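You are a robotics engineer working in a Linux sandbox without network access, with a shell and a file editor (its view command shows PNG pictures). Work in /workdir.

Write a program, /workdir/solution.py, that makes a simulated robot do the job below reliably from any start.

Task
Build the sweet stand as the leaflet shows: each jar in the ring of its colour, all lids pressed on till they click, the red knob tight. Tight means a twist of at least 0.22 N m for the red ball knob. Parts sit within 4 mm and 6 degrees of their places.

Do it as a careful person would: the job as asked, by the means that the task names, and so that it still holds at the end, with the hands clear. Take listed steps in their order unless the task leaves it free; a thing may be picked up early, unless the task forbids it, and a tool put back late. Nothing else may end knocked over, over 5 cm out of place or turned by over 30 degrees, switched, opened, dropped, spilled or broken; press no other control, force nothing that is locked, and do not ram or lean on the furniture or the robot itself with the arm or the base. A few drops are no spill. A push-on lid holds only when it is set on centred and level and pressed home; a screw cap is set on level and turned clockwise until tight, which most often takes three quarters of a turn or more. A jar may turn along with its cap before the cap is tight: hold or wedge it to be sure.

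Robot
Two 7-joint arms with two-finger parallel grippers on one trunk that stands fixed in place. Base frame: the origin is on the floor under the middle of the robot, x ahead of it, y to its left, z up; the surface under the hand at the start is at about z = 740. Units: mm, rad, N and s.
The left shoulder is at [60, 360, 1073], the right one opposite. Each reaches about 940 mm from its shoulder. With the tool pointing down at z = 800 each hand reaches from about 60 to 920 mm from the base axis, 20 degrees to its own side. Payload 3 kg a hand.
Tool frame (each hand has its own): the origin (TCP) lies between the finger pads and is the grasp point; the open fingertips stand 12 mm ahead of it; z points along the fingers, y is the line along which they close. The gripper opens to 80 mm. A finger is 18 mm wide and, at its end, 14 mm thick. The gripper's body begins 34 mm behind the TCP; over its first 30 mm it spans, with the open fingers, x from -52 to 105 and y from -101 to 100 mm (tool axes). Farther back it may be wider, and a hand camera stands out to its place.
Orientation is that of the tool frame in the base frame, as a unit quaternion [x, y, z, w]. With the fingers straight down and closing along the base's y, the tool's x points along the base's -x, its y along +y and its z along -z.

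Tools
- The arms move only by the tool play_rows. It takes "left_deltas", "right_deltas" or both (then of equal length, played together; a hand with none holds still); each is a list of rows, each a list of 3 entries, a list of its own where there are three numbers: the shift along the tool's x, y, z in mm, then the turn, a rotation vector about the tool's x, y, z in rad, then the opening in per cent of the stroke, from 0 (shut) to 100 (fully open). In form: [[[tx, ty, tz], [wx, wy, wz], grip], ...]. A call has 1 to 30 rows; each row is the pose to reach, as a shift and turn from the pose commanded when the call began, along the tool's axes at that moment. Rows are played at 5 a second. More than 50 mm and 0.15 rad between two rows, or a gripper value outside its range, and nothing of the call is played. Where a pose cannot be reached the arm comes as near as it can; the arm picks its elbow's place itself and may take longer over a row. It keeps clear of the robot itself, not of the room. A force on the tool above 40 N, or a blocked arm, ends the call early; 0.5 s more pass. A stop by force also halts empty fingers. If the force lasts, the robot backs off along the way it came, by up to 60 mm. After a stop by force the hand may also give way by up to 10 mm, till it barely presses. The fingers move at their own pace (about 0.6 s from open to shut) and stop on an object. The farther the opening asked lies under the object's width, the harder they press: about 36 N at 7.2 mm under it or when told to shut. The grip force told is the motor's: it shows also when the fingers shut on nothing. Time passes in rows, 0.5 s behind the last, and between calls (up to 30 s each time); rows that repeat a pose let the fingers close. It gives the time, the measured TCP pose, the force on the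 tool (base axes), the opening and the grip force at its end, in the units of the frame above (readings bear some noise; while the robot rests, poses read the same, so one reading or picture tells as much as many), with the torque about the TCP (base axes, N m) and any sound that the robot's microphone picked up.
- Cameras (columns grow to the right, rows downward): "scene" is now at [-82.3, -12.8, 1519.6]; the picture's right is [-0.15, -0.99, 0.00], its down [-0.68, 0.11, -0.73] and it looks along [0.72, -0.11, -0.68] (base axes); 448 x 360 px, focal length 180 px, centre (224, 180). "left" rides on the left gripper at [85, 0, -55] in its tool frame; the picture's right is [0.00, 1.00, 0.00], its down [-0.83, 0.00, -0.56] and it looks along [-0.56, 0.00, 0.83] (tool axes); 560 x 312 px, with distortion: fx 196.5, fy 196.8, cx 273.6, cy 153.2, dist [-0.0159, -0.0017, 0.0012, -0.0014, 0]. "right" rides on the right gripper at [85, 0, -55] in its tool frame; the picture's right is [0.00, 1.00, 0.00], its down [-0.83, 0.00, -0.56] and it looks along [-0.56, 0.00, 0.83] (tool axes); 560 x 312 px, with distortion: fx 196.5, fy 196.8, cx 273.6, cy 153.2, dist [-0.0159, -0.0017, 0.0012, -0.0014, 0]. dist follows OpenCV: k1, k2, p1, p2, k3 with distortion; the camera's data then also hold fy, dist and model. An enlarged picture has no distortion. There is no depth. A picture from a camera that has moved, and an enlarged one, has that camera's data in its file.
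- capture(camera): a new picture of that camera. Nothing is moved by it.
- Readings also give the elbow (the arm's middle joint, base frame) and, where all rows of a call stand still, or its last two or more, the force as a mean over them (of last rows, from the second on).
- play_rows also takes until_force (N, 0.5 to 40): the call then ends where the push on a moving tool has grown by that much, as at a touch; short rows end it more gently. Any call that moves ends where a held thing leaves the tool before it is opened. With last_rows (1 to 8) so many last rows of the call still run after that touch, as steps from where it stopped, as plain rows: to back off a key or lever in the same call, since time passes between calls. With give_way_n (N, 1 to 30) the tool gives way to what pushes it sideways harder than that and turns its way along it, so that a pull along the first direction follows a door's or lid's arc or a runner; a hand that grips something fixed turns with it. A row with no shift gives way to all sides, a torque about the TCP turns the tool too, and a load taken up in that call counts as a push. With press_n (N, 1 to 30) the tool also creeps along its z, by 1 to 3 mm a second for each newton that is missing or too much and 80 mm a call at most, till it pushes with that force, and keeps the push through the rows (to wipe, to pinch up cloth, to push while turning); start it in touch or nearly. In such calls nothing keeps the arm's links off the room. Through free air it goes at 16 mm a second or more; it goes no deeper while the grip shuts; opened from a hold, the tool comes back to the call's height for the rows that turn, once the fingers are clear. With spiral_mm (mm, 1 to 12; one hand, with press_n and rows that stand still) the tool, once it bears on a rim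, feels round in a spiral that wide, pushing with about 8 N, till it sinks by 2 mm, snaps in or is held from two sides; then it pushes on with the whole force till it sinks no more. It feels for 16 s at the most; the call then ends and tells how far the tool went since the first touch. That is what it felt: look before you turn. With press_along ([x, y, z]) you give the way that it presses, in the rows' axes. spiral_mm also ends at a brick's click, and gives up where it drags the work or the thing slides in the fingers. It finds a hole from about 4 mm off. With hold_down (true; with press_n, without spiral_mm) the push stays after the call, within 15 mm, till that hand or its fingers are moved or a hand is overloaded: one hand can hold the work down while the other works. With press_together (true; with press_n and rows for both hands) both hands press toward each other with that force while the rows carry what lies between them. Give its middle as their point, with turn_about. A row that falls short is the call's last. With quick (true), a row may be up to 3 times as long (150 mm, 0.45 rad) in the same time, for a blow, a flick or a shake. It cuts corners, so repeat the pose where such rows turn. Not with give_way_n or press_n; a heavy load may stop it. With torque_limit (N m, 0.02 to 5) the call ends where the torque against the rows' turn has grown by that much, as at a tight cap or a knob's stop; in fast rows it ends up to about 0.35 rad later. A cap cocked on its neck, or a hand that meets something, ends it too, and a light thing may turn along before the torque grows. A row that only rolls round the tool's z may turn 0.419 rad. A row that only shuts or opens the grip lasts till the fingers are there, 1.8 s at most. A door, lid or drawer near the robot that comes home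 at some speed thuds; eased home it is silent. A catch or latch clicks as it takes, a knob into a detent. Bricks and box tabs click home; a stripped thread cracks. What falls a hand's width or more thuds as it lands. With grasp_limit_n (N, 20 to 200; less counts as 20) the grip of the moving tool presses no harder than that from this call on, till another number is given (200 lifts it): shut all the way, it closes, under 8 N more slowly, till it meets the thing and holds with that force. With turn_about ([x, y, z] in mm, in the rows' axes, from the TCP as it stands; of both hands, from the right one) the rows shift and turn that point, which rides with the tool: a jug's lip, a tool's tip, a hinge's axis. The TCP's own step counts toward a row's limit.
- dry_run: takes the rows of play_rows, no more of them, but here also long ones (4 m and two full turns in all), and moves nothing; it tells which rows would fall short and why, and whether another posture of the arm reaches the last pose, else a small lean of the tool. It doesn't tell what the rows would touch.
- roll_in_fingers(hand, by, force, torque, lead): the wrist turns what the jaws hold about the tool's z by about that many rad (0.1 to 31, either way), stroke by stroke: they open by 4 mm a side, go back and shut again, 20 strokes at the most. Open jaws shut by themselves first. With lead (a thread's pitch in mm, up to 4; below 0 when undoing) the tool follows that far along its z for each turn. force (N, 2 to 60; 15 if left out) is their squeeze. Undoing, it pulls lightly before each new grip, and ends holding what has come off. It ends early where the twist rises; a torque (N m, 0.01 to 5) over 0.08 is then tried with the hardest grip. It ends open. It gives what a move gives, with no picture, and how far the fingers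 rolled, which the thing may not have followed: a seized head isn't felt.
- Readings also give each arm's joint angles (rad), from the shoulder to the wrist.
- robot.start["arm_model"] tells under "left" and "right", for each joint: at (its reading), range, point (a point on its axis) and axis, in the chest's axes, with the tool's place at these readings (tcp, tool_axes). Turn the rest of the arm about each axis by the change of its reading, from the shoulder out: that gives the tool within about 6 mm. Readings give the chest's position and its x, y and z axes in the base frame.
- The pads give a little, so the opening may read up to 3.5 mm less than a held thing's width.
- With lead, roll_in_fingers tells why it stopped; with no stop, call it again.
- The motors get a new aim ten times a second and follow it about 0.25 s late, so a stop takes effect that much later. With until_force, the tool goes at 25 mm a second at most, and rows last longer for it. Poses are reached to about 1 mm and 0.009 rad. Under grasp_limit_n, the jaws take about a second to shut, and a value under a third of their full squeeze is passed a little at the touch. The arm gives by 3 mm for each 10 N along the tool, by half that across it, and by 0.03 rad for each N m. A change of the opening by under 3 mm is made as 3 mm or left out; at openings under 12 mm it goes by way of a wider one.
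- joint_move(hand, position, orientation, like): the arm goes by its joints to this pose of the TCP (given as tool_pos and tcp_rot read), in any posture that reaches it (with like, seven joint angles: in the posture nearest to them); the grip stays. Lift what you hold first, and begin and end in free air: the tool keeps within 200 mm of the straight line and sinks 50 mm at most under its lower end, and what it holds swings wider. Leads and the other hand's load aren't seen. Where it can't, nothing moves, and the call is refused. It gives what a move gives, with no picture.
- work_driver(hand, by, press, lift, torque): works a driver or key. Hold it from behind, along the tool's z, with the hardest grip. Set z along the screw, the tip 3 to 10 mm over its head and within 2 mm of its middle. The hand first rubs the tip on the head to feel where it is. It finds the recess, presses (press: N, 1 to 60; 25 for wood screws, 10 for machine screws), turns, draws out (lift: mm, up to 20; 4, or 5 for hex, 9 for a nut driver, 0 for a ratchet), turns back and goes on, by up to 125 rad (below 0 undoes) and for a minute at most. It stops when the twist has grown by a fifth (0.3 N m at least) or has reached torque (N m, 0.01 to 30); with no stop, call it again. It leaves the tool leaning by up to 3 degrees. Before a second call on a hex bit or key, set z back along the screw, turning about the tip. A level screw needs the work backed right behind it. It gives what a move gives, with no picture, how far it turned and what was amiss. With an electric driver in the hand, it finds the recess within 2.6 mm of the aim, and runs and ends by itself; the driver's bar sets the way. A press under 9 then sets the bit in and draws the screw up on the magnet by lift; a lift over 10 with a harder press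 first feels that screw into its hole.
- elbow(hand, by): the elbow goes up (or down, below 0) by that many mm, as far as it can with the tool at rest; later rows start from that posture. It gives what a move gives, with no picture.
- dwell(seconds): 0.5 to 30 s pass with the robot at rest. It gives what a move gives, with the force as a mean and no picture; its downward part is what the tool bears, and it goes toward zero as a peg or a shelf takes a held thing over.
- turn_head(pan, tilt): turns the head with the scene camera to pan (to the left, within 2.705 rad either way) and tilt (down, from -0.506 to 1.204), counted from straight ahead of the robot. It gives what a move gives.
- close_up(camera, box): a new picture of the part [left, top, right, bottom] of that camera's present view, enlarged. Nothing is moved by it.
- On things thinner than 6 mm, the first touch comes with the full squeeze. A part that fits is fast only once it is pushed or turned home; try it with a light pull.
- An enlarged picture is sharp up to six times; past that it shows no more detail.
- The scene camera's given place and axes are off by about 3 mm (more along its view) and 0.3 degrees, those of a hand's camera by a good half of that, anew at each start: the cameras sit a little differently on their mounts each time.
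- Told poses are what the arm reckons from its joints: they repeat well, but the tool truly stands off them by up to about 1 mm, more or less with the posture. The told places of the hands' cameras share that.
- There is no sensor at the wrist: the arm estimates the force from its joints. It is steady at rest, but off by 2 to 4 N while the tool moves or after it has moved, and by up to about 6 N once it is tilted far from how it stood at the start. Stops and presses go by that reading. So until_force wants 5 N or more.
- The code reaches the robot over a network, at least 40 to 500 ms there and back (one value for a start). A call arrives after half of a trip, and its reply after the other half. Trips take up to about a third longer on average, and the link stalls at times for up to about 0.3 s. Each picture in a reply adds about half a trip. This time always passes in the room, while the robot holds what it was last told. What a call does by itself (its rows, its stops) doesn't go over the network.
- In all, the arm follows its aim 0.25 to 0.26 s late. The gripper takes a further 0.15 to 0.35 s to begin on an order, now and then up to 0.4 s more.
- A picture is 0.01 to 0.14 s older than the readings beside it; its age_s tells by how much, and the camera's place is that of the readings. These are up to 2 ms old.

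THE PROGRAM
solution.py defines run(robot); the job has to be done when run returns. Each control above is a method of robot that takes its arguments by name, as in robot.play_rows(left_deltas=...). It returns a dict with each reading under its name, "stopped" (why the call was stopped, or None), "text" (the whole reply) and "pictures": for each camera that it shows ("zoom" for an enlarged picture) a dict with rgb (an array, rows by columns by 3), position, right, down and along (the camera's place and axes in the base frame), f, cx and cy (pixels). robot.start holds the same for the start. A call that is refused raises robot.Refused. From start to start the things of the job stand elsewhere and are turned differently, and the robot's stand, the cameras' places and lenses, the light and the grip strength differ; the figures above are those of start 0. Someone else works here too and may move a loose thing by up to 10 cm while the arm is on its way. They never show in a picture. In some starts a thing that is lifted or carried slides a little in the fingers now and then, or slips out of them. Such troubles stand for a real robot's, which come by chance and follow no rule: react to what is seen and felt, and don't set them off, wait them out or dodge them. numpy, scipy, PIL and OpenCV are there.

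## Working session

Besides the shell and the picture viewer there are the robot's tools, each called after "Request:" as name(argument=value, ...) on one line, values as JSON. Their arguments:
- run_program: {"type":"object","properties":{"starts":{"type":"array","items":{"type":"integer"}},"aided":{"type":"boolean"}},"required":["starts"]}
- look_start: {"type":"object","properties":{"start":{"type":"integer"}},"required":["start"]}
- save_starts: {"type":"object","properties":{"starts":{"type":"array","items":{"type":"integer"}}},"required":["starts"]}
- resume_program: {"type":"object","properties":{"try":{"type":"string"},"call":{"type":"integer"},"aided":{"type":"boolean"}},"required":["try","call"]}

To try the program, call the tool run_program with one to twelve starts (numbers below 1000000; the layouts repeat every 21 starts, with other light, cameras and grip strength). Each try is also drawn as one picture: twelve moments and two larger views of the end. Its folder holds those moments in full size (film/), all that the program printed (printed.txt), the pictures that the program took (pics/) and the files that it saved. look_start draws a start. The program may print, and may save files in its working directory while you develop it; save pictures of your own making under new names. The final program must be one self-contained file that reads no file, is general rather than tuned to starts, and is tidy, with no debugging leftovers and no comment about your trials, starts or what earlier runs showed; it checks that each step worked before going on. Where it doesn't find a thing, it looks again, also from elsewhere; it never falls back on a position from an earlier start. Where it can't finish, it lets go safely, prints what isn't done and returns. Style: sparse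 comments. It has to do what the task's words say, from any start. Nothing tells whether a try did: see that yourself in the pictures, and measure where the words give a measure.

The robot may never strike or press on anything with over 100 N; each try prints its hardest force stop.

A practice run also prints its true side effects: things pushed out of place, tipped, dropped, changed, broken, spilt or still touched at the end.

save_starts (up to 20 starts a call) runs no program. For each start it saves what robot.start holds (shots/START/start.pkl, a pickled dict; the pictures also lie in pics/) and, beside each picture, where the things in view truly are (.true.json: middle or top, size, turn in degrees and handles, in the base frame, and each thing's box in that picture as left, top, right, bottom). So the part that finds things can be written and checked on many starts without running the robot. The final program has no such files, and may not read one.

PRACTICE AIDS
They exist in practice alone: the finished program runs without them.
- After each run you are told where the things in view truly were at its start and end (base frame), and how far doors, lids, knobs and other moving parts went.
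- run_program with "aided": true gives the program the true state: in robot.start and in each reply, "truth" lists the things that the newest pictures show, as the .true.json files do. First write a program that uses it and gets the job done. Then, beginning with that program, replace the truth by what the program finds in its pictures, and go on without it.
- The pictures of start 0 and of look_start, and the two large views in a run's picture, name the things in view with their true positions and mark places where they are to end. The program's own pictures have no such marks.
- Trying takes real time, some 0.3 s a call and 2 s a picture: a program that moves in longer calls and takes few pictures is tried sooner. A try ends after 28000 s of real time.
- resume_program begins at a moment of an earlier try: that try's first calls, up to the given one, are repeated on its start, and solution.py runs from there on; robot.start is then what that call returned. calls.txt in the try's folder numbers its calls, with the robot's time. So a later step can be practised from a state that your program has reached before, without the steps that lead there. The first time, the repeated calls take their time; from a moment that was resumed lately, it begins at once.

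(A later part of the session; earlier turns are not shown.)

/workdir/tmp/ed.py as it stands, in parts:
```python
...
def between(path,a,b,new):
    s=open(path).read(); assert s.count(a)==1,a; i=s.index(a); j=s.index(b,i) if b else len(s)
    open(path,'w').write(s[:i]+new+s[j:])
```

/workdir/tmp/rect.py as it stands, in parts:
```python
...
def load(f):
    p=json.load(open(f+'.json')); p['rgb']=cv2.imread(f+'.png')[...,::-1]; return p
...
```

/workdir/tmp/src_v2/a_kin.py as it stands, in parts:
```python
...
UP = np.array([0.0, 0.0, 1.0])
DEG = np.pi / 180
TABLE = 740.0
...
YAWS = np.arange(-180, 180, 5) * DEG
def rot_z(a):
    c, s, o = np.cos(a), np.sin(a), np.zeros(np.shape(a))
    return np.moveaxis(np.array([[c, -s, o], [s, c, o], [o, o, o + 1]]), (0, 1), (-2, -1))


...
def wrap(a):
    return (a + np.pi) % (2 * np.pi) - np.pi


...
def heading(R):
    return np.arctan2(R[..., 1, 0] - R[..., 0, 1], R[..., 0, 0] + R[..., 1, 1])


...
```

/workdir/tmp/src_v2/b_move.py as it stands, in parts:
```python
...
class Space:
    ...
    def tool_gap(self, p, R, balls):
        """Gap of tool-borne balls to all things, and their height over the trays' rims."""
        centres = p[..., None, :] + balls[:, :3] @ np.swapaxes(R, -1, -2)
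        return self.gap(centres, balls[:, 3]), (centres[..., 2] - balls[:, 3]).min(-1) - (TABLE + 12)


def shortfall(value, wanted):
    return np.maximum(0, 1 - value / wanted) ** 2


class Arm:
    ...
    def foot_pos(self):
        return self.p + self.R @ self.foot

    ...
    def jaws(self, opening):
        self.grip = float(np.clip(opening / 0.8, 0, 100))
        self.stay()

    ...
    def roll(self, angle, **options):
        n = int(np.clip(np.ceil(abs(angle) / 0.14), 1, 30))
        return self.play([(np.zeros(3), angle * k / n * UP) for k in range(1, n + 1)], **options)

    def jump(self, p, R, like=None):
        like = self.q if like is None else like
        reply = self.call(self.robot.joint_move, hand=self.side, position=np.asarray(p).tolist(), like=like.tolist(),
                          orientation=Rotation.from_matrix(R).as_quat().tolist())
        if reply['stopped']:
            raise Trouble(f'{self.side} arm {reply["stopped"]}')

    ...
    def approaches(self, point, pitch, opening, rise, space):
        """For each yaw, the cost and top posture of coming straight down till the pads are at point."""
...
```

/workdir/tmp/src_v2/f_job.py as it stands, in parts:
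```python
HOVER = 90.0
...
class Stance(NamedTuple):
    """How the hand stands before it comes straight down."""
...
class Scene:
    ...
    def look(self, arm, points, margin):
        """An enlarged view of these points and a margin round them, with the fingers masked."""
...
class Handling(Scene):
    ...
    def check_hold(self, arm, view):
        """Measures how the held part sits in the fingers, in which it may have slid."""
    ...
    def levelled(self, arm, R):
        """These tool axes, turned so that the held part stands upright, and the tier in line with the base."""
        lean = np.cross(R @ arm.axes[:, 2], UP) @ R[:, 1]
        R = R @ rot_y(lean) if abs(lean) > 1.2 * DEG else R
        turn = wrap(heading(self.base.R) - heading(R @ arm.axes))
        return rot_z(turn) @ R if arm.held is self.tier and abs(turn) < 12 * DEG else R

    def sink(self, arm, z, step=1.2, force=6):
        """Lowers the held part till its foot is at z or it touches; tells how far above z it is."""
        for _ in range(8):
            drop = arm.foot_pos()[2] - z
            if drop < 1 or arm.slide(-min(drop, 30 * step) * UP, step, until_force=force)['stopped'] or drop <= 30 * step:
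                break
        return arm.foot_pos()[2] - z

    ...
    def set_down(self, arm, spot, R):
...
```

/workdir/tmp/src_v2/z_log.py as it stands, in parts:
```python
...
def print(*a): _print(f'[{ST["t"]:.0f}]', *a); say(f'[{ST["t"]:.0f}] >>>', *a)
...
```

```bash
cd /workdir && cat > tmp/pt.py <<'E'
"""stdin: '@@ file', then blocks '<<<<' old '====' new '>>>>'; in old, a line '....' stands for anything between."""
import sys,re
txt=sys.stdin.read(); files={}
for sec in re.split(r'^@@ ',txt,flags=re.M)[1:]:
    name,body=sec.split('\n',1); path='/workdir/src/'+name.strip()
    s=files.get(path) or open(path).read()
    for old,new in re.findall(r'^<<<<\n(.*?)^====\n(.*?)^>>>>$',body,flags=re.M|re.S):
        if '....\n' in old:
            a,b=old.split('....\n'); a=a.rstrip('\n'); b=b.rstrip('\n'); assert s.count(a)==1,(name,a,s.count(a))
            i=s.index(a); j=s.index(b,i); s=s[:i]+new+s[j:]
        else:
            o,n=old[:-1],new[:-1]
            if not new: o=old
            assert s.count(o)==1,(name,o,s.count(o)); s=s.replace(o,n)
    files[path]=s
for p,s in files.items(): open(p,'w').write(s)
print('patched',len(files))
E
python3 tmp/pt.py <<'E'
@@ a_kin.py
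<<<<
PAD = np.array([0.0, 0.0, 6.0])
====
PAD, CAMERA = np.array([0.0, 0.0, 6.0]), np.array([85.0, 0.0, -54.5])
>>>>
<<<<
    [[0, 0, -100, 34]]])
====
    [[0, 0, -100, 34]]])
SIGHT_BALLS = np.c_[np.linspace(CAMERA, 3 * PAD, 12)[:9], np.zeros(9)]
>>>>
<<<<
from functools import cache
====
from functools import cache
from itertools import product
>>>>
@@ c_see.py
<<<<
CAMERA = np.array([85.0, 0.0, -54.5])
====
>>>>
@@ b_move.py
<<<<
if self.opening < 0.6 * part.kind.width:
====
if self.opening < 8:
>>>>
<<<<
        gap, floor = gap.min(0), floor.min(0)
====
        gap, floor = gap.min(0), floor.min(0)
        blind = shortfall(np.maximum(space.tool_gap(low, R, SIGHT_BALLS)[0], 0), 14)
>>>>
<<<<
                costs[i], tops[i] = cost.min() + 3 * shortfall(gap[i], 25), high[apart[cost.argmin()].argmin()]
====
                costs[i] = cost.min() + 3 * shortfall(gap[i], 25) + blind[i]
                tops[i] = high[apart[cost.argmin()].argmin()]
>>>>
<<<<
    def read(self, reply):
====
    def slack(self):
        """How far the held part can slide down before it is lost."""
        return self.held.height + 9 - (PAD - self.foot) @ self.axes[:, 2]

    def read(self, reply):
>>>>
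@@ d_parts.py
<<<<
class Kind(
....
BASE = Kind
====
class Grasp(NamedTuple):
    height: float  # over the foot
    width: float
    opening: float  # on the way in

    def level(self, pitch):
        """Height of the pads; leaning fingers take hold a little higher."""
        return self.height + max(0, 9 * abs(np.sin(pitch)) + 6 * np.cos(pitch) - 7.5)


class Kind(NamedTuple):
    shape: tuple  # cylinders as radius, bottom, top
    grasps: tuple = ()  # the surest first
    pitches: tuple = ()  # how the fingers may lean when the part is fitted
    rise: float = 0  # height over its place from which it comes straight down


JAR = Kind(((27, 0, 57), (21.5, 57, 75)), (Grasp(45, 53, 67), Grasp(69, 41, 56)), (0, 10, 5, 20, 30, 35), 60)
LID = Kind(((25.5, 0, 13), (8, 13, 28)), (Grasp(20.5, 14.6, 34),), (0, 10, 5, 20, 30, 35), 50)
LONG = Kind(((10, 0, 125),), (Grasp(113, 19.4, 40),), (55, 60), 256)
SHORT = Kind(((10, 0, 60),), (Grasp(37, 19.4, 40), Grasp(47, 19.4, 40)), (0, 10, 20), 100)
TIER = Kind(((86, 0, 13), (12, 0, 40)), (Grasp(25, 23.7, 42),), (-45, -50, -40), 132)
KNOB = Kind(((16.5, 0, 36),), (Grasp(16, 32, 50),), (0,), 38)
>>>>
@@ f_job.py
<<<<
def grasp_height(
....
class Scene
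====
class Plan(NamedTuple):
    grasp: Grasp
    take: Stance
    put: Stance


>>>>
<<<<
    def put_stances(
....
    def come_over
====
    def put_stances(self, arm, part, goal, rise, support=None):
        """A function that gives, for a grasp and a pitch, each yaw's cost and posture for putting the part at goal."""
        space = self.space(arm, part, support)
        return cache(lambda grasp, pitch: arm.approaches(goal + grasp.level(pitch) * UP, pitch, grasp.width + 10, rise, space))

    def plan(self, arm, part, pos, R, pitches, put_stances):
        """The best way to take the part from a pose and to put it upright, or None."""
        kind, best, least = part.kind, None, np.inf
        axis = R[:, 2] @ rot_z(YAWS)
        lean, rise = np.arctan2(axis[:, 0], axis[:, 2]), kind.rise if pos[2] > TABLE + 25 else HOVER
        turn = round(wrap(heading(self.base.R) - heading(R)) / (YAWS[1] - YAWS[0]))
        for (rank, grasp), pitch in product(enumerate(kind.grasps), np.array(pitches) * DEG):
            if least < 0.3 + 1.5 * rank:
                break
            put, put_q = put_stances(grasp, pitch)
            if np.isinf(put.min()):
                continue
            point = pos + grasp.level(pitch) * R[:, 2]
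            take, take_q = arm.approaches(point, pitch - lean, grasp.opening, rise, self.space(arm, part))
            take += 25 * axis[:, 1] ** 2
            take[take > 2.5 + part.misses] = np.inf
            i, j = take.argmin(), put.argmin()
            if kind is TIER:
                i = (take + np.roll(put, -turn)).argmin()
                j = (i + turn) % len(YAWS)
            cost = take[i] + put[j] + (pitch - pitches[0] * DEG) ** 2 / 2 + 1.5 * rank
            if cost < least:
                best, least = Plan(grasp, Stance(YAWS[i], pitch - lean[i], take_q[i]), Stance(YAWS[j], pitch, put_q[j])), cost
        return best

>>>>
<<<<
def reach_round(self, arm, part, stance, height):
====
def reach_round(self, arm, part, stance, height, opening):
>>>>
<<<<
        arm.jaws(part.kind.wide)
====
        arm.jaws(opening)
>>>>
<<<<
arm.jump(goal + 24 * UP, stance.R)
====
arm.jump(goal + (part.height - height + 16) * UP, stance.R)
>>>>
<<<<
        take, put = plan
        height = grasp_height(part.kind, put.pitch)
        goal = self.reach_round(arm, part, take, height)
====
        grasp, take, put = plan
        height = grasp.level(put.pitch)
        goal = self.reach_round(arm, part, take, height, grasp.opening)
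>>>>
<<<<
abs(arm.opening - part.kind.width) > 2.5
====
abs(arm.opening - grasp.width) > 2.5
>>>>
<<<<
in which it may have slid."""
====
in which it may have slid; tells whether it was seen."""
>>>>
<<<<
        for slid in (0, 4, 8, 12):
            spans = (3, 3, 2 + slid / 3, 0.7, 2)[:len(motions)]
====
        for slid in np.arange(0, arm.slack(), 4):
            spans = (3, 3, min(2 + slid / 3, 6), 0.7, 2)[:len(motions)]
>>>>
<<<<
            part.pos = best.pos

====
            part.pos = best.pos
        return best.share > 0.5

>>>>
<<<<
    def height_over(
....
    def line_up(
====
    def look_at_hold(self, arm):
        foot = arm.foot_pos()
        return self.check_hold(arm, self.look(arm, [foot - 10 * UP, foot + arm.held.height * UP], arm.held.radius + 12))

    def rests_within(self, arm, z, slack):
        """Whether the held part's foot is less than slack over z; it may have slid down to there."""
        if arm.foot_pos()[2] > z + slack:
            self.look_at_hold(arm)
        return arm.foot_pos()[2] <= z + slack

>>>>
<<<<
            if self.sink(arm, z) < slack or self.height_over(arm, z) < slack:
====
            self.sink(arm, z)
            if self.rests_within(arm, z, slack):
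>>>>
<<<<
        arm.jaws(part.kind.width + 10)
====
        arm.jaws(arm.opening + 10)
>>>>
<<<<
        self.height_over(arm, spot[2])
        R = self.levelled(arm, R)
        arm.jump(spot + 18 * UP - R @ arm.foot, R)
        if self.sink(arm, spot[2] - 12) > 26:
====
        doubt = 0 if self.look_at_hold(arm) else arm.slack()
        R = self.levelled(arm, R)
        arm.jump(spot + (18 + doubt) * UP - R @ arm.foot, R)
        self.sink(arm, spot[2] - 12)
        if not self.rests_within(arm, spot[2], 9 + doubt):
>>>>
<<<<
self.put_stances(arm, part, spot, HOVER)(pitch)
====
self.put_stances(arm, part, spot, HOVER)(grasp, pitch)
>>>>
<<<<
        pitch = np.arctan2(-arm.axes[0, 2], -arm.axes[2, 2])
====
        pitch = np.arctan2(-arm.axes[0, 2], -arm.axes[2, 2])
        grasp = Grasp((PAD - arm.foot) @ arm.axes[:, 2], arm.opening, arm.opening)
>>>>
<<<<
self.set_down(arm, spot, plan[1].R)
====
self.set_down(arm, spot, plan.put.R)
>>>>
<<<<
return plan[1].R
====
return plan.put.R
>>>>
<<<<
            if not 4 < self.sink(arm, level - 10) < 25:
====
            if self.sink(arm, level - 10) < 4 or not self.rests_within(arm, level, 14):
>>>>
<<<<
        arm = self.right
        cost, postures = self.put_stances(arm, knob, knob.pos, KNOB.rise)(0.0)
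====
        arm, grasp = self.right, KNOB.grasps[0]
        cost, postures = self.put_stances(arm, knob, knob.pos, KNOB.rise)(grasp, 0.0)
>>>>
<<<<
postures[cost.argmin()]), KNOB.grip)
====
postures[cost.argmin()]), grasp.height + 4, grasp.opening)
>>>>
<<<<
arm.jaws(KNOB.wide)
====
arm.jaws(grasp.opening)
>>>>
@@ z_log.py
<<<<
r and [round(x / DEG) for x in (r[0].pitch, r[1].pitch, r[0].yaw, r[1].yaw)]
====
r and [r[0].height] + [round(x / DEG) for x in (r[1].pitch, r[2].pitch, r[1].yaw, r[2].yaw)]
>>>>
E
./build.sh log; grep -n "kind.width\|kind.wide\|kind.grip\|grasp_height\|height_over" solution.py; ls tmp/*.py
```

```text
patched 6
 1484  9423 73020 solution.py
tmp/cal.py
tmp/cal2.py
tmp/cal3.py
tmp/cal4.py
tmp/col.py
tmp/dev.py
tmp/ed.py
tmp/far.py
tmp/flt.py
tmp/geo.py
tmp/mock.py
tmp/mont.py
tmp/ov.py
tmp/pt.py
tmp/reach.py
tmp/rect.py
tmp/rep.py
tmp/rep2.py
tmp/sheet.py
tmp/show.py
tmp/t1.py
tmp/t2.py
tmp/t3.py
tmp/t4.py
tmp/t5.py
tmp/t6.py
tmp/t7.py
tmp/thr.py
tmp/v1.py
tmp/v2.py
```

```bash
cd /workdir && cat tmp/mock.py; cat tmp/t7.py; ls shots | head -30; python3 -c "
import json;d=json.load(open('shots/0/pics/000_scene.true.json'));print(len(d));print([t['name'] for t in d])" 2>/dev/null || ls shots/0 shots/0/pics
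```

```text
import pickle,sys,json,numpy as np
src=open(sys.argv[1]).read(); G={}; exec(src,G)
from scipy.spatial.transform import Rotation
class Robot:
    class Refused(Exception): pass
    def __init__(s,n):
        s.start=pickle.load(open(f'/workdir/shots/{n}/start.pkl','rb')); s.st=dict(s.start); s.T=json.load(open(f'/workdir/shots/{n}/pics/000_scene.true.json'))
        if isinstance(s.T,dict): s.T=s.T[[k for k in s.T if isinstance(s.T[k],list)][0]]
        s.n=0
    def capture(s,camera): return dict(truth=s.T,pictures={camera:s.start['pictures'][camera]})
    def close_up(s,camera,box): return dict(truth=s.T,pictures=dict(zoom={}))
    def play_rows(s,**k): return s.st
    def joint_move(s,hand,position,orientation,like):
        s.n+=1
        s.st=dict(s.st); s.st[hand+'_tool_pos']=position; s.st[hand+'_tcp_rot']=orientation; s.st[hand+'_joint angles']=like; print(hand,np.round(position),np.round(like,2)); return s.st
import os; os.chdir('/tmp')
for n in sys.argv[2:]:
    r=Robot(n); G['run'](r); print('moves',r.n)
exec(open('/workdir/tmp/dev.py').read())
def allparts(): return [Part('base',BASE),Part('upper tier',TIER),Part('long sleeve',LONG),Part('short sleeve',SHORT),Part('knob',KNOB)]+[Part(c+' jar',JAR,c) for c in COLOURS]+[Part('lid',LID) for _ in range(8)]
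for n in sys.argv[1:]:
    r=Run(n); ks=[k for k,d in r.pics.items() if 'survey' in d['by']][:9]
    top=TopView([View(r.pic(k),r.pics[k]['mount']) for k in ks]); t0=time.time(); T=top.trays()
    print(n,[np.round(t.mean(0)).tolist()+[round(np.arctan2(*(t[2]-t[1])[::-1])/DEG,1)] for t in T],round(time.time()-t0,1),[mount_from(r.pic(k))[0]-r.pics[ks[0 if k==1 else -1]]['mount'] for k in (1,2)])
    F=top.find(allparts(),T); print('  ',len(F),' '.join(f'{p.name[:5]} {f.share:.2f}' for p,f in F.items()))
0
1
10
11
12
13
14
15
16
17
18
19
2
3
4
5
6
7
8
9
2
shots/0:
pics
start.pkl

shots/0/pics:
000_left.json
000_left.png
000_left.true.json
000_right.json
000_right.png
000_right.true.json
000_scene.json
000_scene.png
000_scene.true.json
```

Request:
run_program(starts=[0,1,3,5,6,8], aided=true)

```text
start 0: the program ran to its end; ended at 1252 s after 588 calls; force stops 0; side effects: none; picture: runs/019_start0/film.png
truly, at the start (base frame, mm): sweet stand base middle [752.0, -142.0, 874.0], turned -90.0 degrees; red sweet jar middle [712.0, 181.0, 781.0], turned 108.0 degrees; yellow sweet jar middle [603.0, 104.0, 781.0], turned 27.0 degrees; green sweet jar middle [713.0, 29.0, 781.0], turned 13.0 degrees; blue sweet jar middle [601.0, 256.0, 781.0], turned 13.0 degrees; orange sweet jar middle [603.0, 28.0, 781.0], turned 89.0 degrees; pink sweet jar middle [713.0, 105.0, 781.0], turned -174.0 degrees; purple sweet jar middle [602.0, 180.0, 781.0], turned -112.0 degrees; white sweet jar middle [711.0, 257.0, 781.0], turned 176.0 degrees; long spacer sleeve middle [821.0, 258.0, 806.0], turned 0.0 degrees; short spacer sleeve middle [801.0, 138.0, 774.0], turned -143.0 degrees; upper tier middle [759.0, -513.0, 764.0], turned -90.0 degrees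; jar lid middle [596.0, -193.0, 754.0], turned 94.0 degrees; jar lid middle [597.0, -339.0, 758.0], turned -96.0 degrees; jar lid middle [737.0, -342.0, 758.0], turned 0.0 degrees; jar lid middle [825.0, -385.0, 758.0], turned -86.0 degrees
truly, at the end (base frame, mm): sweet stand base middle [752.0, -142.0, 874.0], turned -90.0 degrees; red sweet jar middle [678.0, -142.0, 813.0], turned 53.0 degrees; yellow sweet jar middle [730.0, -215.0, 813.0], turned 1.0 degrees; green sweet jar middle [815.0, -187.0, 813.0], turned 13.0 degrees; blue sweet jar middle [814.0, -97.0, 813.0], turned -172.0 degrees; orange sweet jar middle [730.0, -69.0, 813.0], turned -1.0 degrees; pink sweet jar middle [726.0, -185.0, 943.0], turned -149.0 degrees; purple sweet jar middle [804.0, -141.0, 943.0], turned 154.0 degrees; white sweet jar middle [726.0, -97.0, 943.0], turned 92.0 degrees; long spacer sleeve middle [752.0, -142.0, 838.0], turned 94.0 degrees; short spacer sleeve middle [752.0, -141.0, 971.0], turned -134.0 degrees; upper tier middle [752.0, -141.0, 921.0], turned -90.0 degrees; jar lid middle [678.0, -142.0, 856.0], turned 134.0 degrees; jar lid middle [804.0, -141.0, 986.0], turned 48.0 degrees; jar lid middle [815.0, -187.0, 856.0], turned -35.0 degrees; jar lid middle [814.0, -97.0, 856.0], turned -156.0 degrees
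[1252] The stand is built.
[1252] cpu 264

start 1: the program ran to its end; ended at 1488 s after 661 calls; force stops 0; side effects: none; picture: runs/019_start1/film.png
truly, at the start (base frame, mm): sweet stand base middle [778.0, -209.0, 874.0], turned -93.0 degrees; red sweet jar middle [718.0, 141.0, 781.0], turned 105.0 degrees; yellow sweet jar middle [604.0, 70.0, 781.0], turned 24.0 degrees; green sweet jar middle [765.0, -11.0, 781.0], turned 89.0 degrees; blue sweet jar middle [611.0, 222.0, 781.0], turned 10.0 degrees; orange sweet jar middle [601.0, -6.0, 781.0], turned 86.0 degrees; pink sweet jar middle [714.0, 65.0, 781.0], turned -177.0 degrees; purple sweet jar middle [608.0, 146.0, 781.0], turned -115.0 degrees; white sweet jar middle [721.0, 217.0, 781.0], turned 173.0 degrees; long spacer sleeve middle [831.0, 212.0, 806.0], turned -3.0 degrees; short spacer sleeve middle [811.0, 116.0, 774.0], turned -52.0 degrees; upper tier middle [777.0, -557.0, 764.0], turned -90.0 degrees; jar lid middle [595.0, -386.0, 758.0], turned 0.0 degrees; jar lid middle [675.0, -386.0, 758.0], turned 0.0 degrees; jar lid middle [755.0, -386.0, 758.0], turned 0.0 degrees; jar lid middle [842.0, -397.0, 758.0], turned 54.0 degrees
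truly, at the end (base frame, mm): sweet stand base middle [778.0, -209.0, 874.0], turned -93.0 degrees; red sweet jar middle [703.0, -204.0, 813.0], turned 50.0 degrees; yellow sweet jar middle [752.0, -280.0, 813.0], turned 3.0 degrees; green sweet jar middle [838.0, -257.0, 813.0], turned 104.0 degrees; blue sweet jar middle [843.0, -168.0, 813.0], turned -120.0 degrees; orange sweet jar middle [760.0, -135.0, 813.0], turned -3.0 degrees; pink sweet jar middle [751.0, -252.0, 943.0], turned -117.0 degrees; purple sweet jar middle [829.0, -211.0, 943.0], turned -150.0 degrees; white sweet jar middle [755.0, -162.0, 943.0], turned 73.0 degrees; long spacer sleeve middle [779.0, -209.0, 838.0], turned -72.0 degrees; short spacer sleeve middle [779.0, -209.0, 971.0], turned -90.0 degrees; upper tier middle [778.0, -208.0, 921.0], turned -93.0 degrees; jar lid middle [751.0, -252.0, 986.0], turned 60.0 degrees; jar lid middle [752.0, -280.0, 856.0], turned 20.0 degrees; jar lid middle [838.0, -257.0, 856.0], turned -45.0 degrees; jar lid middle [843.0, -168.0, 856.0], turned 74.0 degrees
[1036] setback: no free way for the right arm
[1142] setback: no free way for the right arm
[1488] The stand is built.
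[1488] cpu 263

start 3: the program ran to its end; ended at 1277 s after 585 calls; force stops 0; side effects: none; picture: runs/019_start3/film.png
truly, at the start (base frame, mm): sweet stand base middle [750.0, -199.0, 874.0], turned -95.0 degrees; red sweet jar middle [726.0, 152.0, 781.0], turned 104.0 degrees; yellow sweet jar middle [611.0, 83.0, 781.0], turned 23.0 degrees; green sweet jar middle [717.0, 0.0, 781.0], turned 9.0 degrees; blue sweet jar middle [620.0, 235.0, 781.0], turned 9.0 degrees; orange sweet jar middle [607.0, 7.0, 781.0], turned 85.0 degrees; pink sweet jar middle [721.0, 76.0, 781.0], turned -178.0 degrees; purple sweet jar middle [616.0, 159.0, 781.0], turned -116.0 degrees; white sweet jar middle [730.0, 228.0, 781.0], turned 172.0 degrees; long spacer sleeve middle [840.0, 221.0, 806.0], turned -3.0 degrees; short spacer sleeve middle [797.0, 178.0, 774.0], turned -121.0 degrees; upper tier middle [779.0, -559.0, 764.0], turned -89.0 degrees; jar lid middle [555.0, -249.0, 754.0], turned 142.0 degrees; jar lid middle [673.0, -390.0, 758.0], turned 1.0 degrees; jar lid middle [750.0, -413.0, 758.0], turned -83.0 degrees; jar lid middle [833.0, -387.0, 758.0], turned 1.0 degrees
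truly, at the end (base frame, mm): sweet stand base middle [751.0, -199.0, 874.0], turned -95.0 degrees; red sweet jar middle [676.0, -192.0, 813.0], turned 49.0 degrees; yellow sweet jar middle [722.0, -270.0, 813.0], turned -2.0 degrees; green sweet jar middle [809.0, -249.0, 813.0], turned -31.0 degrees; blue sweet jar middle [816.0, -161.0, 813.0], turned 180.0 degrees; orange sweet jar middle [735.0, -124.0, 813.0], turned -5.0 degrees; pink sweet jar middle [722.0, -242.0, 943.0], turned -158.0 degrees; purple sweet jar middle [804.0, -204.0, 943.0], turned -80.0 degrees; white sweet jar middle [730.0, -153.0, 943.0], turned 47.0 degrees; long spacer sleeve middle [750.0, -199.0, 838.0], turned 76.0 degrees; short spacer sleeve middle [751.0, -199.0, 971.0], turned -157.0 degrees; upper tier middle [751.0, -200.0, 921.0], turned -95.0 degrees; jar lid middle [722.0, -242.0, 986.0], turned 177.0 degrees; jar lid middle [722.0, -270.0, 856.0], turned 12.0 degrees; jar lid middle [809.0, -249.0, 856.0], turned -63.0 degrees; jar lid middle [816.0, -161.0, 856.0], turned -64.0 degrees
[1277] The stand is built.
[1277] cpu 280

start 5: the program ran to its end; ended at 1878 s after 804 calls; force stops 0; side effects: none; picture: runs/019_start5/film.png
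truly, at the start (base frame, mm): sweet stand base middle [732.0, -143.0, 874.0], turned -92.0 degrees; red sweet jar middle [689.0, 259.0, 781.0], turned 29.0 degrees; yellow sweet jar middle [605.0, 112.0, 781.0], turned 26.0 degrees; green sweet jar middle [715.0, 36.0, 781.0], turned 13.0 degrees; blue sweet jar middle [605.0, 264.0, 781.0], turned 12.0 degrees; orange sweet jar middle [605.0, 36.0, 781.0], turned 89.0 degrees; pink sweet jar middle [686.0, 161.0, 781.0], turned 12.0 degrees; purple sweet jar middle [605.0, 188.0, 781.0], turned -112.0 degrees; white sweet jar middle [792.0, 201.0, 781.0], turned 5.0 degrees; long spacer sleeve middle [825.0, 264.0, 806.0], turned 0.0 degrees; short spacer sleeve middle [787.0, 130.0, 774.0], turned 97.0 degrees; upper tier middle [760.0, -510.0, 764.0], turned -89.0 degrees; jar lid middle [574.0, -195.0, 754.0], turned -94.0 degrees; jar lid middle [600.0, -347.0, 758.0], turned 99.0 degrees; jar lid middle [734.0, -340.0, 758.0], turned 1.0 degrees; jar lid middle [814.0, -338.0, 758.0], turned 1.0 degrees
truly, at the end (base frame, mm): sweet stand base middle [732.0, -143.0, 874.0], turned -92.0 degrees; red sweet jar middle [657.0, -140.0, 813.0], turned -6.0 degrees; yellow sweet jar middle [707.0, -214.0, 813.0], turned 1.0 degrees; green sweet jar middle [793.0, -189.0, 813.0], turned 25.0 degrees; blue sweet jar middle [796.0, -100.0, 814.0], turned -128.0 degrees; orange sweet jar middle [712.0, -69.0, 813.0], turned 0.0 degrees; pink sweet jar middle [705.0, -186.0, 943.0], turned 32.0 degrees; purple sweet jar middle [784.0, -144.0, 943.0], turned -117.0 degrees; white sweet jar middle [831.0, 149.0, 770.0], turned 48.0 degrees; long spacer sleeve middle [733.0, -143.0, 838.0], turned 96.0 degrees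; short spacer sleeve middle [733.0, -143.0, 971.0], turned 143.0 degrees; upper tier middle [732.0, -143.0, 921.0], turned -92.0 degrees; jar lid middle [574.0, -195.0, 754.0], turned -94.0 degrees; jar lid middle [600.0, -347.0, 758.0], turned 99.0 degrees; jar lid middle [793.0, -189.0, 856.0], turned 47.0 degrees; jar lid middle [796.0, -100.0, 856.0], turned -65.0 degrees
[109] setback: the green jar is not where it was
[1281] setback: the white jar slipped out
[1337] setback: the white jar is not found
[1490] setback: the white jar is not where it was
[1563] setback: the white jar is not where it was
[1642] setback: the white jar is not where it was
[1720] setback: the white jar is not where it was
[1797] setback: the white jar is not where it was
[1872] setback: the white jar is not where it was
[1878] Not done: the white jar is not in its ring; the purple jar is not closed; the white jar is not closed; the pink jar is not closed
[1878] cpu 437

start 6: the program ran to its end; ended at 1749 s after 742 calls; force stops 0; side effects: none; picture: runs/019_start6/film.png
truly, at the start (base frame, mm): sweet stand base middle [751.0, -199.0, 874.0], turned -88.0 degrees; red sweet jar middle [718.0, 157.0, 781.0], turned 108.0 degrees; yellow sweet jar middle [609.0, 79.0, 781.0], turned 27.0 degrees; green sweet jar middle [720.0, 5.0, 781.0], turned 14.0 degrees; blue sweet jar middle [607.0, 231.0, 781.0], turned 13.0 degrees; orange sweet jar middle [610.0, 3.0, 781.0], turned 89.0 degrees; pink sweet jar middle [719.0, 81.0, 781.0], turned -174.0 degrees; purple sweet jar middle [608.0, 155.0, 781.0], turned -111.0 degrees; white sweet jar middle [717.0, 233.0, 781.0], turned 176.0 degrees; long spacer sleeve middle [827.0, 234.0, 806.0], turned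 1.0 degrees; short spacer sleeve middle [844.0, 150.0, 774.0], turned -40.0 degrees; upper tier middle [789.0, -559.0, 764.0], turned -84.0 degrees; jar lid middle [584.0, -247.0, 754.0], turned 35.0 degrees; jar lid middle [670.0, -400.0, 758.0], turned 6.0 degrees; jar lid middle [750.0, -391.0, 758.0], turned 6.0 degrees; jar lid middle [829.0, -383.0, 758.0], turned 6.0 degrees
truly, at the end (base frame, mm): sweet stand base middle [751.0, -199.0, 874.0], turned -88.0 degrees; red sweet jar middle [676.0, -202.0, 813.0], turned 53.0 degrees; yellow sweet jar middle [731.0, -273.0, 813.0], turned 6.0 degrees; green sweet jar middle [815.0, -242.0, 813.0], turned -14.0 degrees; blue sweet jar middle [811.0, -152.0, 813.0], turned -126.0 degrees; orange sweet jar middle [726.0, -127.0, 813.0], turned 4.0 degrees; pink sweet jar middle [726.0, -245.0, 943.0], turned -149.0 degrees; purple sweet jar middle [803.0, -197.0, 943.0], turned -66.0 degrees; white sweet jar middle [724.0, -155.0, 943.0], turned 92.0 degrees; long spacer sleeve middle [751.0, -200.0, 838.0], turned 95.0 degrees; short spacer sleeve middle [751.0, -199.0, 971.0], turned -81.0 degrees; upper tier middle [751.0, -199.0, 921.0], turned -88.0 degrees; jar lid middle [724.0, -155.0, 986.0], turned -30.0 degrees; jar lid middle [731.0, -273.0, 856.0], turned 36.0 degrees; jar lid middle [1784.0, -563.0, 498.0], turned 132.0 degrees; jar lid middle [811.0, -152.0, 856.0], turned -54.0 degrees
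[323] setback: the lid slipped out
[325] ['heard: thud']
[1290] setback: the lid is not where it was
[1375] setback: no way to fetch the lid
[1441] setback: no way to fetch the lid
[1507] setback: no way to fetch the lid
[1577] setback: no way to fetch the lid
[1646] setback: no way to fetch the lid
[1714] setback: no way to fetch the lid
[1749] Not done: the pink jar is not closed
[1749] cpu 1141

start 8: the program ran to its end; ended at 1328 s after 642 calls; force stops 0; side effects: none; picture: runs/019_start8/film.png
truly, at the start (base frame, mm): sweet stand base middle [789.0, -195.0, 874.0], turned -86.0 degrees; red sweet jar middle [797.0, 145.0, 781.0], turned 178.0 degrees; yellow sweet jar middle [662.0, 86.0, 781.0], turned 21.0 degrees; green sweet jar middle [764.0, 1.0, 781.0], turned 8.0 degrees; blue sweet jar middle [675.0, 238.0, 781.0], turned 7.0 degrees; orange sweet jar middle [655.0, 11.0, 781.0], turned 83.0 degrees; pink sweet jar middle [771.0, 76.0, 781.0], turned -180.0 degrees; purple sweet jar middle [668.0, 162.0, 781.0], turned -118.0 degrees; white sweet jar middle [785.0, 228.0, 781.0], turned 170.0 degrees; long spacer sleeve middle [894.0, 218.0, 806.0], turned -5.0 degrees; short spacer sleeve middle [886.0, 129.0, 774.0], turned 168.0 degrees; upper tier middle [838.0, -555.0, 764.0], turned -86.0 degrees; jar lid middle [607.0, -236.0, 754.0], turned -24.0 degrees; jar lid middle [725.0, -391.0, 758.0], turned 4.0 degrees; jar lid middle [805.0, -386.0, 758.0], turned 4.0 degrees; jar lid middle [873.0, -420.0, 758.0], turned 1.0 degrees
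truly, at the end (base frame, mm): sweet stand base middle [789.0, -195.0, 874.0], turned -85.0 degrees; red sweet jar middle [715.0, -201.0, 813.0], turned 147.0 degrees; yellow sweet jar middle [773.0, -270.0, 813.0], turned 6.0 degrees; green sweet jar middle [855.0, -235.0, 814.0], turned -17.0 degrees; blue sweet jar middle [847.0, -146.0, 813.0], turned -107.0 degrees; orange sweet jar middle [761.0, -125.0, 813.0], turned 3.0 degrees; pink sweet jar middle [771.0, 76.0, 781.0], turned -180.0 degrees; purple sweet jar middle [668.0, 162.0, 781.0], turned -118.0 degrees; white sweet jar middle [785.0, 228.0, 781.0], turned 170.0 degrees; long spacer sleeve middle [789.0, -195.0, 838.0], turned 25.0 degrees; short spacer sleeve middle [790.0, -195.0, 971.0], turned 170.0 degrees; upper tier middle [789.0, -196.0, 921.0], turned -85.0 degrees; jar lid middle [607.0, -236.0, 754.0], turned -24.0 degrees; jar lid middle [773.0, -270.0, 856.0], turned 23.0 degrees; jar lid middle [855.0, -235.0, 856.0], turned 23.0 degrees; jar lid middle [847.0, -146.0, 856.0], turned -64.0 degrees
[216] setback: the red jar is not where it was
[537] setback: the long sleeve is not where it was
[758] setback: the short sleeve is not where it was
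[824] setback: the short sleeve is not where it was
[967] setback: no way to fetch the knob
[1042] setback: no way to fetch the knob
[1115] setback: no way to fetch the knob
[1188] setback: no way to fetch the knob
[1257] setback: no way to fetch the knob
[1328] setback: no way to fetch the knob
[1328] Not done: the knob is not on the rod; the knob is not tight; the purple jar is not in its ring; the white jar is not in its ring; the pink jar is not in its ring; the purple jar is not closed; the white jar is not closed; the pink jar is not closed
[1328] cpu 553
```

```bash
cd /workdir; python3 tmp/flt.py 019_start0 019_start1 019_start3 | cut -c1-190; python3 tmp/flt.py 019_start5 | cut -c1-190 | head -40
```

```text
== 019_start0
  [36] survey [] cpu 9.0
  [445] plan ('left', 'long sleeve', [822.0, 256.0, 744.0], [113, 0, 0, -5, -35]) cpu 2.2
  [620] plan ('left', 'short sleeve', [802.0, 137.0, 744.0], [37, 0, 0, -20, -35]) cpu 7.4
  [704] plan ('left', 'knob', [824.0, 28.0, 744.0], [16, 20, 20, -60, 35]) cpu 4.5
    ! 862.7 ['fingers rolled: 17.802'] [752.4, -141.5, 1028.9] 50.2 ['run', 'build', 'g', 'tighten', 'call']
    ! 935.8 ['fingers rolled: 13.334', 'stopped: the twist at the wrist rose to the torque asked for'] [752.3, -142.2, 1025.8] 49.9 ['run', 'build', 'g', 'tighten', 'call']
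    #93 check_hold purple jar share 0.00 hidden moved [0. 0. 0.] tilt 0.4 err [ 0.6 -0.3  1.5] prior [ 0.6 -0.3  1.5] | try 0 [0.0, 0.0, 0.0, 0.0]
    #94 locate purple jar share 0.00 hidden moved [0. 0. 0.] tilt 0.0 err [-0.3 -0.8  0. ] prior [-0.3 -0.8  0. ]
  [996] plan ('left', 'white jar', [712.0, 255.0, 744.0], [45, 0, 0, -10, -35]) cpu 2.2
    #101 check_hold white jar share 0.52 moved [ 0.1 -0.  -0. ] tilt 1.1 err [-0.1  0.3 -0.8] prior [-0.2  0.3 -0.7] | try 0 [0.52, 0.5, 0.29, 0.36, 0.35, 0.39, 0.34, 0.43, 0.39, 0.27]
    #101 locate upper tier share 0.46 moved [-0.2  0.4  0. ] tilt 0.0 err [ 0.7 -0.8  0. ] prior [ 0.8 -1.1  0. ] yaw -0.3
    #105 check_hold pink jar share 0.49 moved [ 0.1  0.1 -0.6] tilt 0.6 err [-0.6 -1.3  0.2] prior [-0.6 -1.4  0.9] | try 0 [0.49, 0.32, 0.22, 0.17, 0.24, 0.29, 0.17, 0.16, 0.24, 0.16]
    #106 check_hold pink jar share 0.49 moved [-0.1 -0.2 -0.7] tilt 0.7 err [ 0.2 -1.3  0.2] prior [ 0.3 -1.1  0.8] | try 0 [0.49, 0.36, 0.31, 0.28, 0.29, 0.4, 0.43, 0.48, 0.35, 0.25]
    #115 locate white jar share 0.51 moved [-0.2  0.2  0. ] tilt 0.0 err [ 1.1 -0.1  0. ] prior [ 1.2 -0.3  0. ]
    #118 locate pink jar share 0.52 moved [0.1 0.5 0. ] tilt 0.0 err [ 0.6 -0.8  0. ] prior [ 0.4 -1.3  0. ]
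[1252] >>> The stand is built.
[1252] >>> cpu 264
== 019_start1
    #1 mount_from pad_outline share 0.81 moved [-3.4  0.9  4. ] tilt 179.5 
  [41] survey [] cpu 9.1
    #20 check_hold green jar share 0.59 moved [-0. -0.  0.] tilt 1.0 err [-1.  -1.5 -0.9] prior [-1.  -1.5 -1. ] | try 0 [0.59, 0.61, 0.34, 0.31, 0.4, 0.44, 0.41, 0.4, 0.51, 0.34]
  [500] plan ('left', 'long sleeve', [830.0, 213.0, 744.0], [113, 0, 0, -10, -30]) cpu 2.5
  [671] plan ('left', 'short sleeve', [810.0, 117.0, 744.0], [37, 10, 10, -15, -30]) cpu 7.3
    #78 locate short sleeve share 0.78 moved [-1.2  0.4  0. ] tilt 0.0 err [-2.4  0.8  0. ] prior [-1.1  0.3  0. ]
  [766] plan ('left', 'knob', [836.0, 8.0, 744.0], [16, 30, 30, -55, 30]) cpu 4.0
    ! 930.8 ['fingers rolled: 17.628'] [778.4, -209.2, 1030.1] 48.6 ['run', 'build', 'g', 'tighten', 'call']
    ! 1006.5 ['fingers rolled: 13.509', 'stopped: the twist at the wrist rose to the torque asked for'] [778.2, -209.9, 1027.8] 49.1 ['run', 'build', 'g', 'tighten', 'call']
[1036] >>> setback: no free way for the right arm
    #97 refine pink jar share 0.56 moved [1.  2.3 0. ] tilt 0.0 err [-1.   3.3  0. ] prior [-2.  1.  0.]
  [1114] survey [] cpu 4.6
[1142] >>> setback: no free way for the right arm
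  [1207] survey [] cpu 4.7
    #121 check_hold white jar share 0.58 moved [ 0.2 -0.3 -0.1] tilt 0.2 err [-0.6 -0.3  0.1] prior [-0.8  0.   0.2] | try 0 [0.58, 0.62, 0.23, 0.36, 0.22, 0.36, 0.33, 0.45, 0.33]
    #123 locate pink jar share 0.83 moved [ 1.3 -3.9  0. ] tilt 0.0 err [ 0.3 -0.6  0. ] prior [-1.   3.3  0. ]
    #125 check_hold pink jar share 0.55 moved [-0.1 -0.2 -0.5] tilt 0.7 err [-0.3 -1.2 -0.5] prior [-0.2 -1.  -0. ] | try 0 [0.55, 0.51, 0.28, 0.28, 0.23, 0.4, 0.18, 0.31, 0.19, 0.13]
    #126 locate upper tier share 0.50 moved [ 0.1 -0.4  0. ] tilt 0.0 err [-0.2 -1.6  0. ] prior [-0.3 -1.2  0. ] yaw -0.3
    #135 locate purple jar share 0.00 hidden moved [0. 0. 0.] tilt 0.0 err [-0.  -0.8  0. ] prior [-0.  -0.8  0. ]
    #136 check_hold lid share 0.00 hidden moved [0. 0. 0.] tilt 0.0  | try 0 [0.0, 0.0, 0.0, 0.0]
    #136 locate purple jar share 0.00 hidden moved [0. 0. 0.] tilt 0.0 err [-0.  -0.8  0. ] prior [-0.  -0.8  0. ]
    #143 locate pink jar share 0.50 moved [0.4 0.4 0. ] tilt 0.0 err [-0.1 -1.1  0. ] prior [-0.5 -1.5  0. ]
[1488] >>> The stand is built.
[1488] >>> cpu 263
== 019_start3
  [38] survey [] cpu 9.1
  [438] plan ('left', 'long sleeve', [838.0, 221.0, 744.0], [113, 0, 0, 0, -30]) cpu 1.6
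    #60 check_hold long sleeve share 0.76 moved [-0.  -0.   0.1] tilt 0.3 err [-2.9  0.8  0. ] prior [-2.9  0.8 -0.1] | try 0 [0.76]
  [613] plan ('left', 'short sleeve', [796.0, 177.0, 744.0], [37, 0, 0, -10, -25]) cpu 11.2
  [704] plan ('left', 'knob', [813.0, 15.0, 744.0], [16, 20, 20, -70, 20]) cpu 3.4
    #83 check_hold knob share 0.57 moved [-0.5 -0.2 -1.1] tilt 0.6  | try 0 [0.57, 0.34, 0.07, 0.08, 0.16, 0.08, 0.11, 0.15]
    ! 857.5 ['fingers rolled: 17.453'] [750.6, -199.8, 1030.0] 48.9 ['run', 'build', 'g', 'tighten', 'call']
    ! 930.2 ['fingers rolled: 13.509', 'stopped: the twist at the wrist rose to the torque asked for'] [750.5, -199.6, 1026.4] 48.9 ['run', 'build', 'g', 'tighten', 'call']
  [1014] plan ('left', 'white jar', [729.0, 227.0, 744.0], [45, 0, 0, -10, -25]) cpu 2.7
    #97 check_hold white jar share 0.85 moved [-0.4  0.2  0.1] tilt 0.4 err [-2.2  0.5 -0.1] prior [-1.8  0.3 -0.2] | try 0 [0.85]
    #101 check_hold white jar share 0.56 moved [ 0.  -0.1 -0. ] tilt 0.0 err [-0.2  1.4 -0.4] prior [-0.3  1.5 -0.4] | try 0 [0.56, 0.58, 0.3, 0.34, 0.29, 0.36, 0.35, 0.4, 0.3, 0.24]
    #105 check_hold pink jar share 0.52 moved [ 0.1  0.1 -0.8] tilt 0.0 err [ 0.1 -0.8 -0.1] prior [-0.  -0.9  0.6] | try 0 [0.52, 0.53, 0.25, 0.23, 0.28, 0.35, 0.35, 0.23, 0.21, 0.18]
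    #106 check_hold pink jar share 0.51 moved [-0.1 -0.3  0. ] tilt 0.0 err [ 0.4 -0.8 -0.1] prior [ 0.6 -0.6 -0.1] | try 0 [0.51, 0.52, 0.24, 0.31, 0.26, 0.41, 0.2, 0.37, 0.3, 0.16]
    #118 locate pink jar share 0.53 moved [0.5 0.2 0. ] tilt 0.0 err [ 0.2 -0.4  0. ] prior [-0.2 -0.7  0. ]
    #119 locate pink jar share 0.53 moved [-0.  -0.2  0. ] tilt 0.0 err [ 0.2 -0.6  0. ] prior [ 0.2 -0.4  0. ]
[1277] >>> The stand is built.
[1277] >>> cpu 280
== 019_start5
  [40] survey [] cpu 9.2
    #14 check_hold blue jar share 0.53 moved [ 0.1 -0.4 -0.3] tilt 0.5 err [ 0.2  1.1 -0.5] prior [ 0.2  1.5 -0.2] | try 0 [0.53, 0.48, 0.24, 0.24, 0.38, 0.36, 0.15, 0.18, 0.21, 0.19]
    #15 check_hold blue jar share 0.53 moved [ 0.1 -0.4 -0.3] tilt 0.5 err [0.  0.9 0. ] prior [-0.1  1.2  0.3] | try 0 [0.53, 0.51, 0.31, 0.33, 0.34, 0.38, 0.34, 0.26, 0.3, 0.23]
    #15 locate base share 0.50 moved [-0.6 -0.1  0. ] tilt 0.0 err [-0.4  1.   0. ] prior [0.2 1.1 0. ] yaw 0.1
    #18 locate green jar share 0.13 moved [-0.5  0.8  0. ] tilt 0.0 err [-26.2 -57.5   0. ] prior [-25.8 -58.3   0. ]
[109] >>> setback: the green jar is not where it was
  [153] survey [] cpu 6.2
  [293] plan ('left', 'red jar', [690.0, 257.0, 744.0], [45, 0, 0, -85, -60]) cpu 1.7
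    #54 check_hold lid share 0.91 moved [ 0.   0.7 -1.7] tilt 0.5 err [-0.5  0.7  0.7] prior [-0.5  0.1  2.4] truetilt 1 | try 1 [0.28, 0.91]
  [586] plan ('left', 'long sleeve', [826.0, 263.0, 744.0], [113, 0, 0, -10, -40]) cpu 2.4
    ! refused right arm: it found no way there; nothing moved [ 555.5 -105.7 1087.6] [1.255, -0.168, -0.733, 2.625, 0.199, -0.321, -0.281] {'hand': 'right', 'position': [639.9250248022279, -
    #87 check_hold long sleeve share 0.93 moved [ 0.  -0.1 -0. ] tilt 0.8 err [ 0.2 -2.1 -1.6] prior [ 0.1 -2.  -1.6] | try 0 [0.93]
  [833] plan ('left', 'short sleeve', [788.0, 129.0, 744.0], [37, 0, 0, -55, -35]) cpu 5.8
  [925] plan ('left', 'knob', [826.0, 34.0, 744.0], [16, 20, 20, -50, 75]) cpu 6.1
    ! 1098.5 ['fingers rolled: 17.453'] [732.1, -143.1, 1030.7] 48.6 ['run', 'build', 'g', 'tighten', 'call']
    ! 1173.3 ['fingers rolled: 13.526', 'stopped: the twist at the wrist rose to the torque asked for'] [731.9, -142.9, 1027.6] 49.0 ['run', 'build', 'g', 'tighten', 'call']
    #119 locate upper tier share 0.52 moved [ 0.2 -0.2  0. ] tilt 0.0 err [-0.1 -0.4  0. ] prior [-0.4 -0.2  0. ] yaw 0.1
  [1262] plan ('left', 'white jar', [792.0, 200.0, 744.0], [45, 0, 0, 40, -60]) cpu 3.1
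    ! 1281.1 ['stopped in row 8 (left hand): the held thing left the tool; the commanded pose is now the measured one'] [791.0, 200.4, 865.6] 0.0 ['take', 'back_out', 'slide', 'play', 'call'
[1281] >>> setback: the white jar slipped out
    #123 refine pink jar share 0.49 moved [2.4 1.  0. ] tilt 0.0 err [ 0.4 -2.   0. ] prior [-2. -3.  0.]
  [1322] survey ['white jar'] cpu 3.4
[1337] >>> setback: the white jar is not found
    #135 refine white jar share 0.27 moved [-1.5  6.3  0. ] tilt 0.0 err [ 9.5 -6.7  5. ] prior [ 11. -13.   5.] truetilt 90
  [1388] survey [] cpu 3.7
    #146 check_hold pink jar share 0.51 moved [-0.1 -0.1 -0.9] tilt 0.0 err [-1.3  0.1  0.1] prior [-1.2  0.2  0.9] | try 0 [0.51, 0.38, 0.22, 0.22, 0.21, 0.34, 0.26, 0.2, 0.2, 0.16]
    #147 check_hold pink jar share 0.55 moved [-0.  -0.2 -0. ] tilt 0.0 err [-0.9 -0.9  0.4] prior [-0.9 -0.7  0.4] | try 0 [0.55, 0.51, 0.28, 0.29, 0.26, 0.44, 0.22, 0.34, 0.46]
  [1480] plan ('left', 'white jar', [840.0, 142.0, 744.0], [45, 10, 10, -15, -25]) cpu 4.1
    #149 locate white jar share 0.27 moved [-8.   5.4  0. ] tilt 0.0 err [ 1.5 -1.3  5. ] prior [ 9.5 -6.7  5. ] truetilt 90
[1490] >>> setback: the white jar is not where it was
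    #150 refine white jar share 0.28 moved [-1.3  6.   0. ] tilt 0.0 err [ 9.7 -7.   5. ] prior [ 11. -13.   5.] truetilt 90
  [1527] survey [] cpu 3.8
  [1553] plan ('left', 'white jar', [841.0, 142.0, 744.0], [45, 10, 10, -15, -25]) cpu 4.1
    #159 locate white jar share 0.29 moved [-4.4  2.1  0. ] tilt 0.0 err [ 5.3 -4.9  5. ] prior [ 9.7 -7.   5. ] truetilt 90
[1563] >>> setback: the white jar is not where it was
    #160 refine white jar share 0.25 moved [-0.9  6.   0. ] tilt 0.0 err [10.1 -7.   5. ] prior [ 11. -13.   5.] truetilt 90
  [1603] survey [] cpu 3.4
  [1631] plan ('left', 'white jar', [841.0, 142.0, 744.0], [45, 10, 10, -15, -25]) cpu 5.1
    #169 locate white jar share 0.28 moved [-8.6  5.1  0. ] tilt 0.0 err [ 1.5 -2.   5. ] prior [10.1 -7.   5. ] truetilt 90
```

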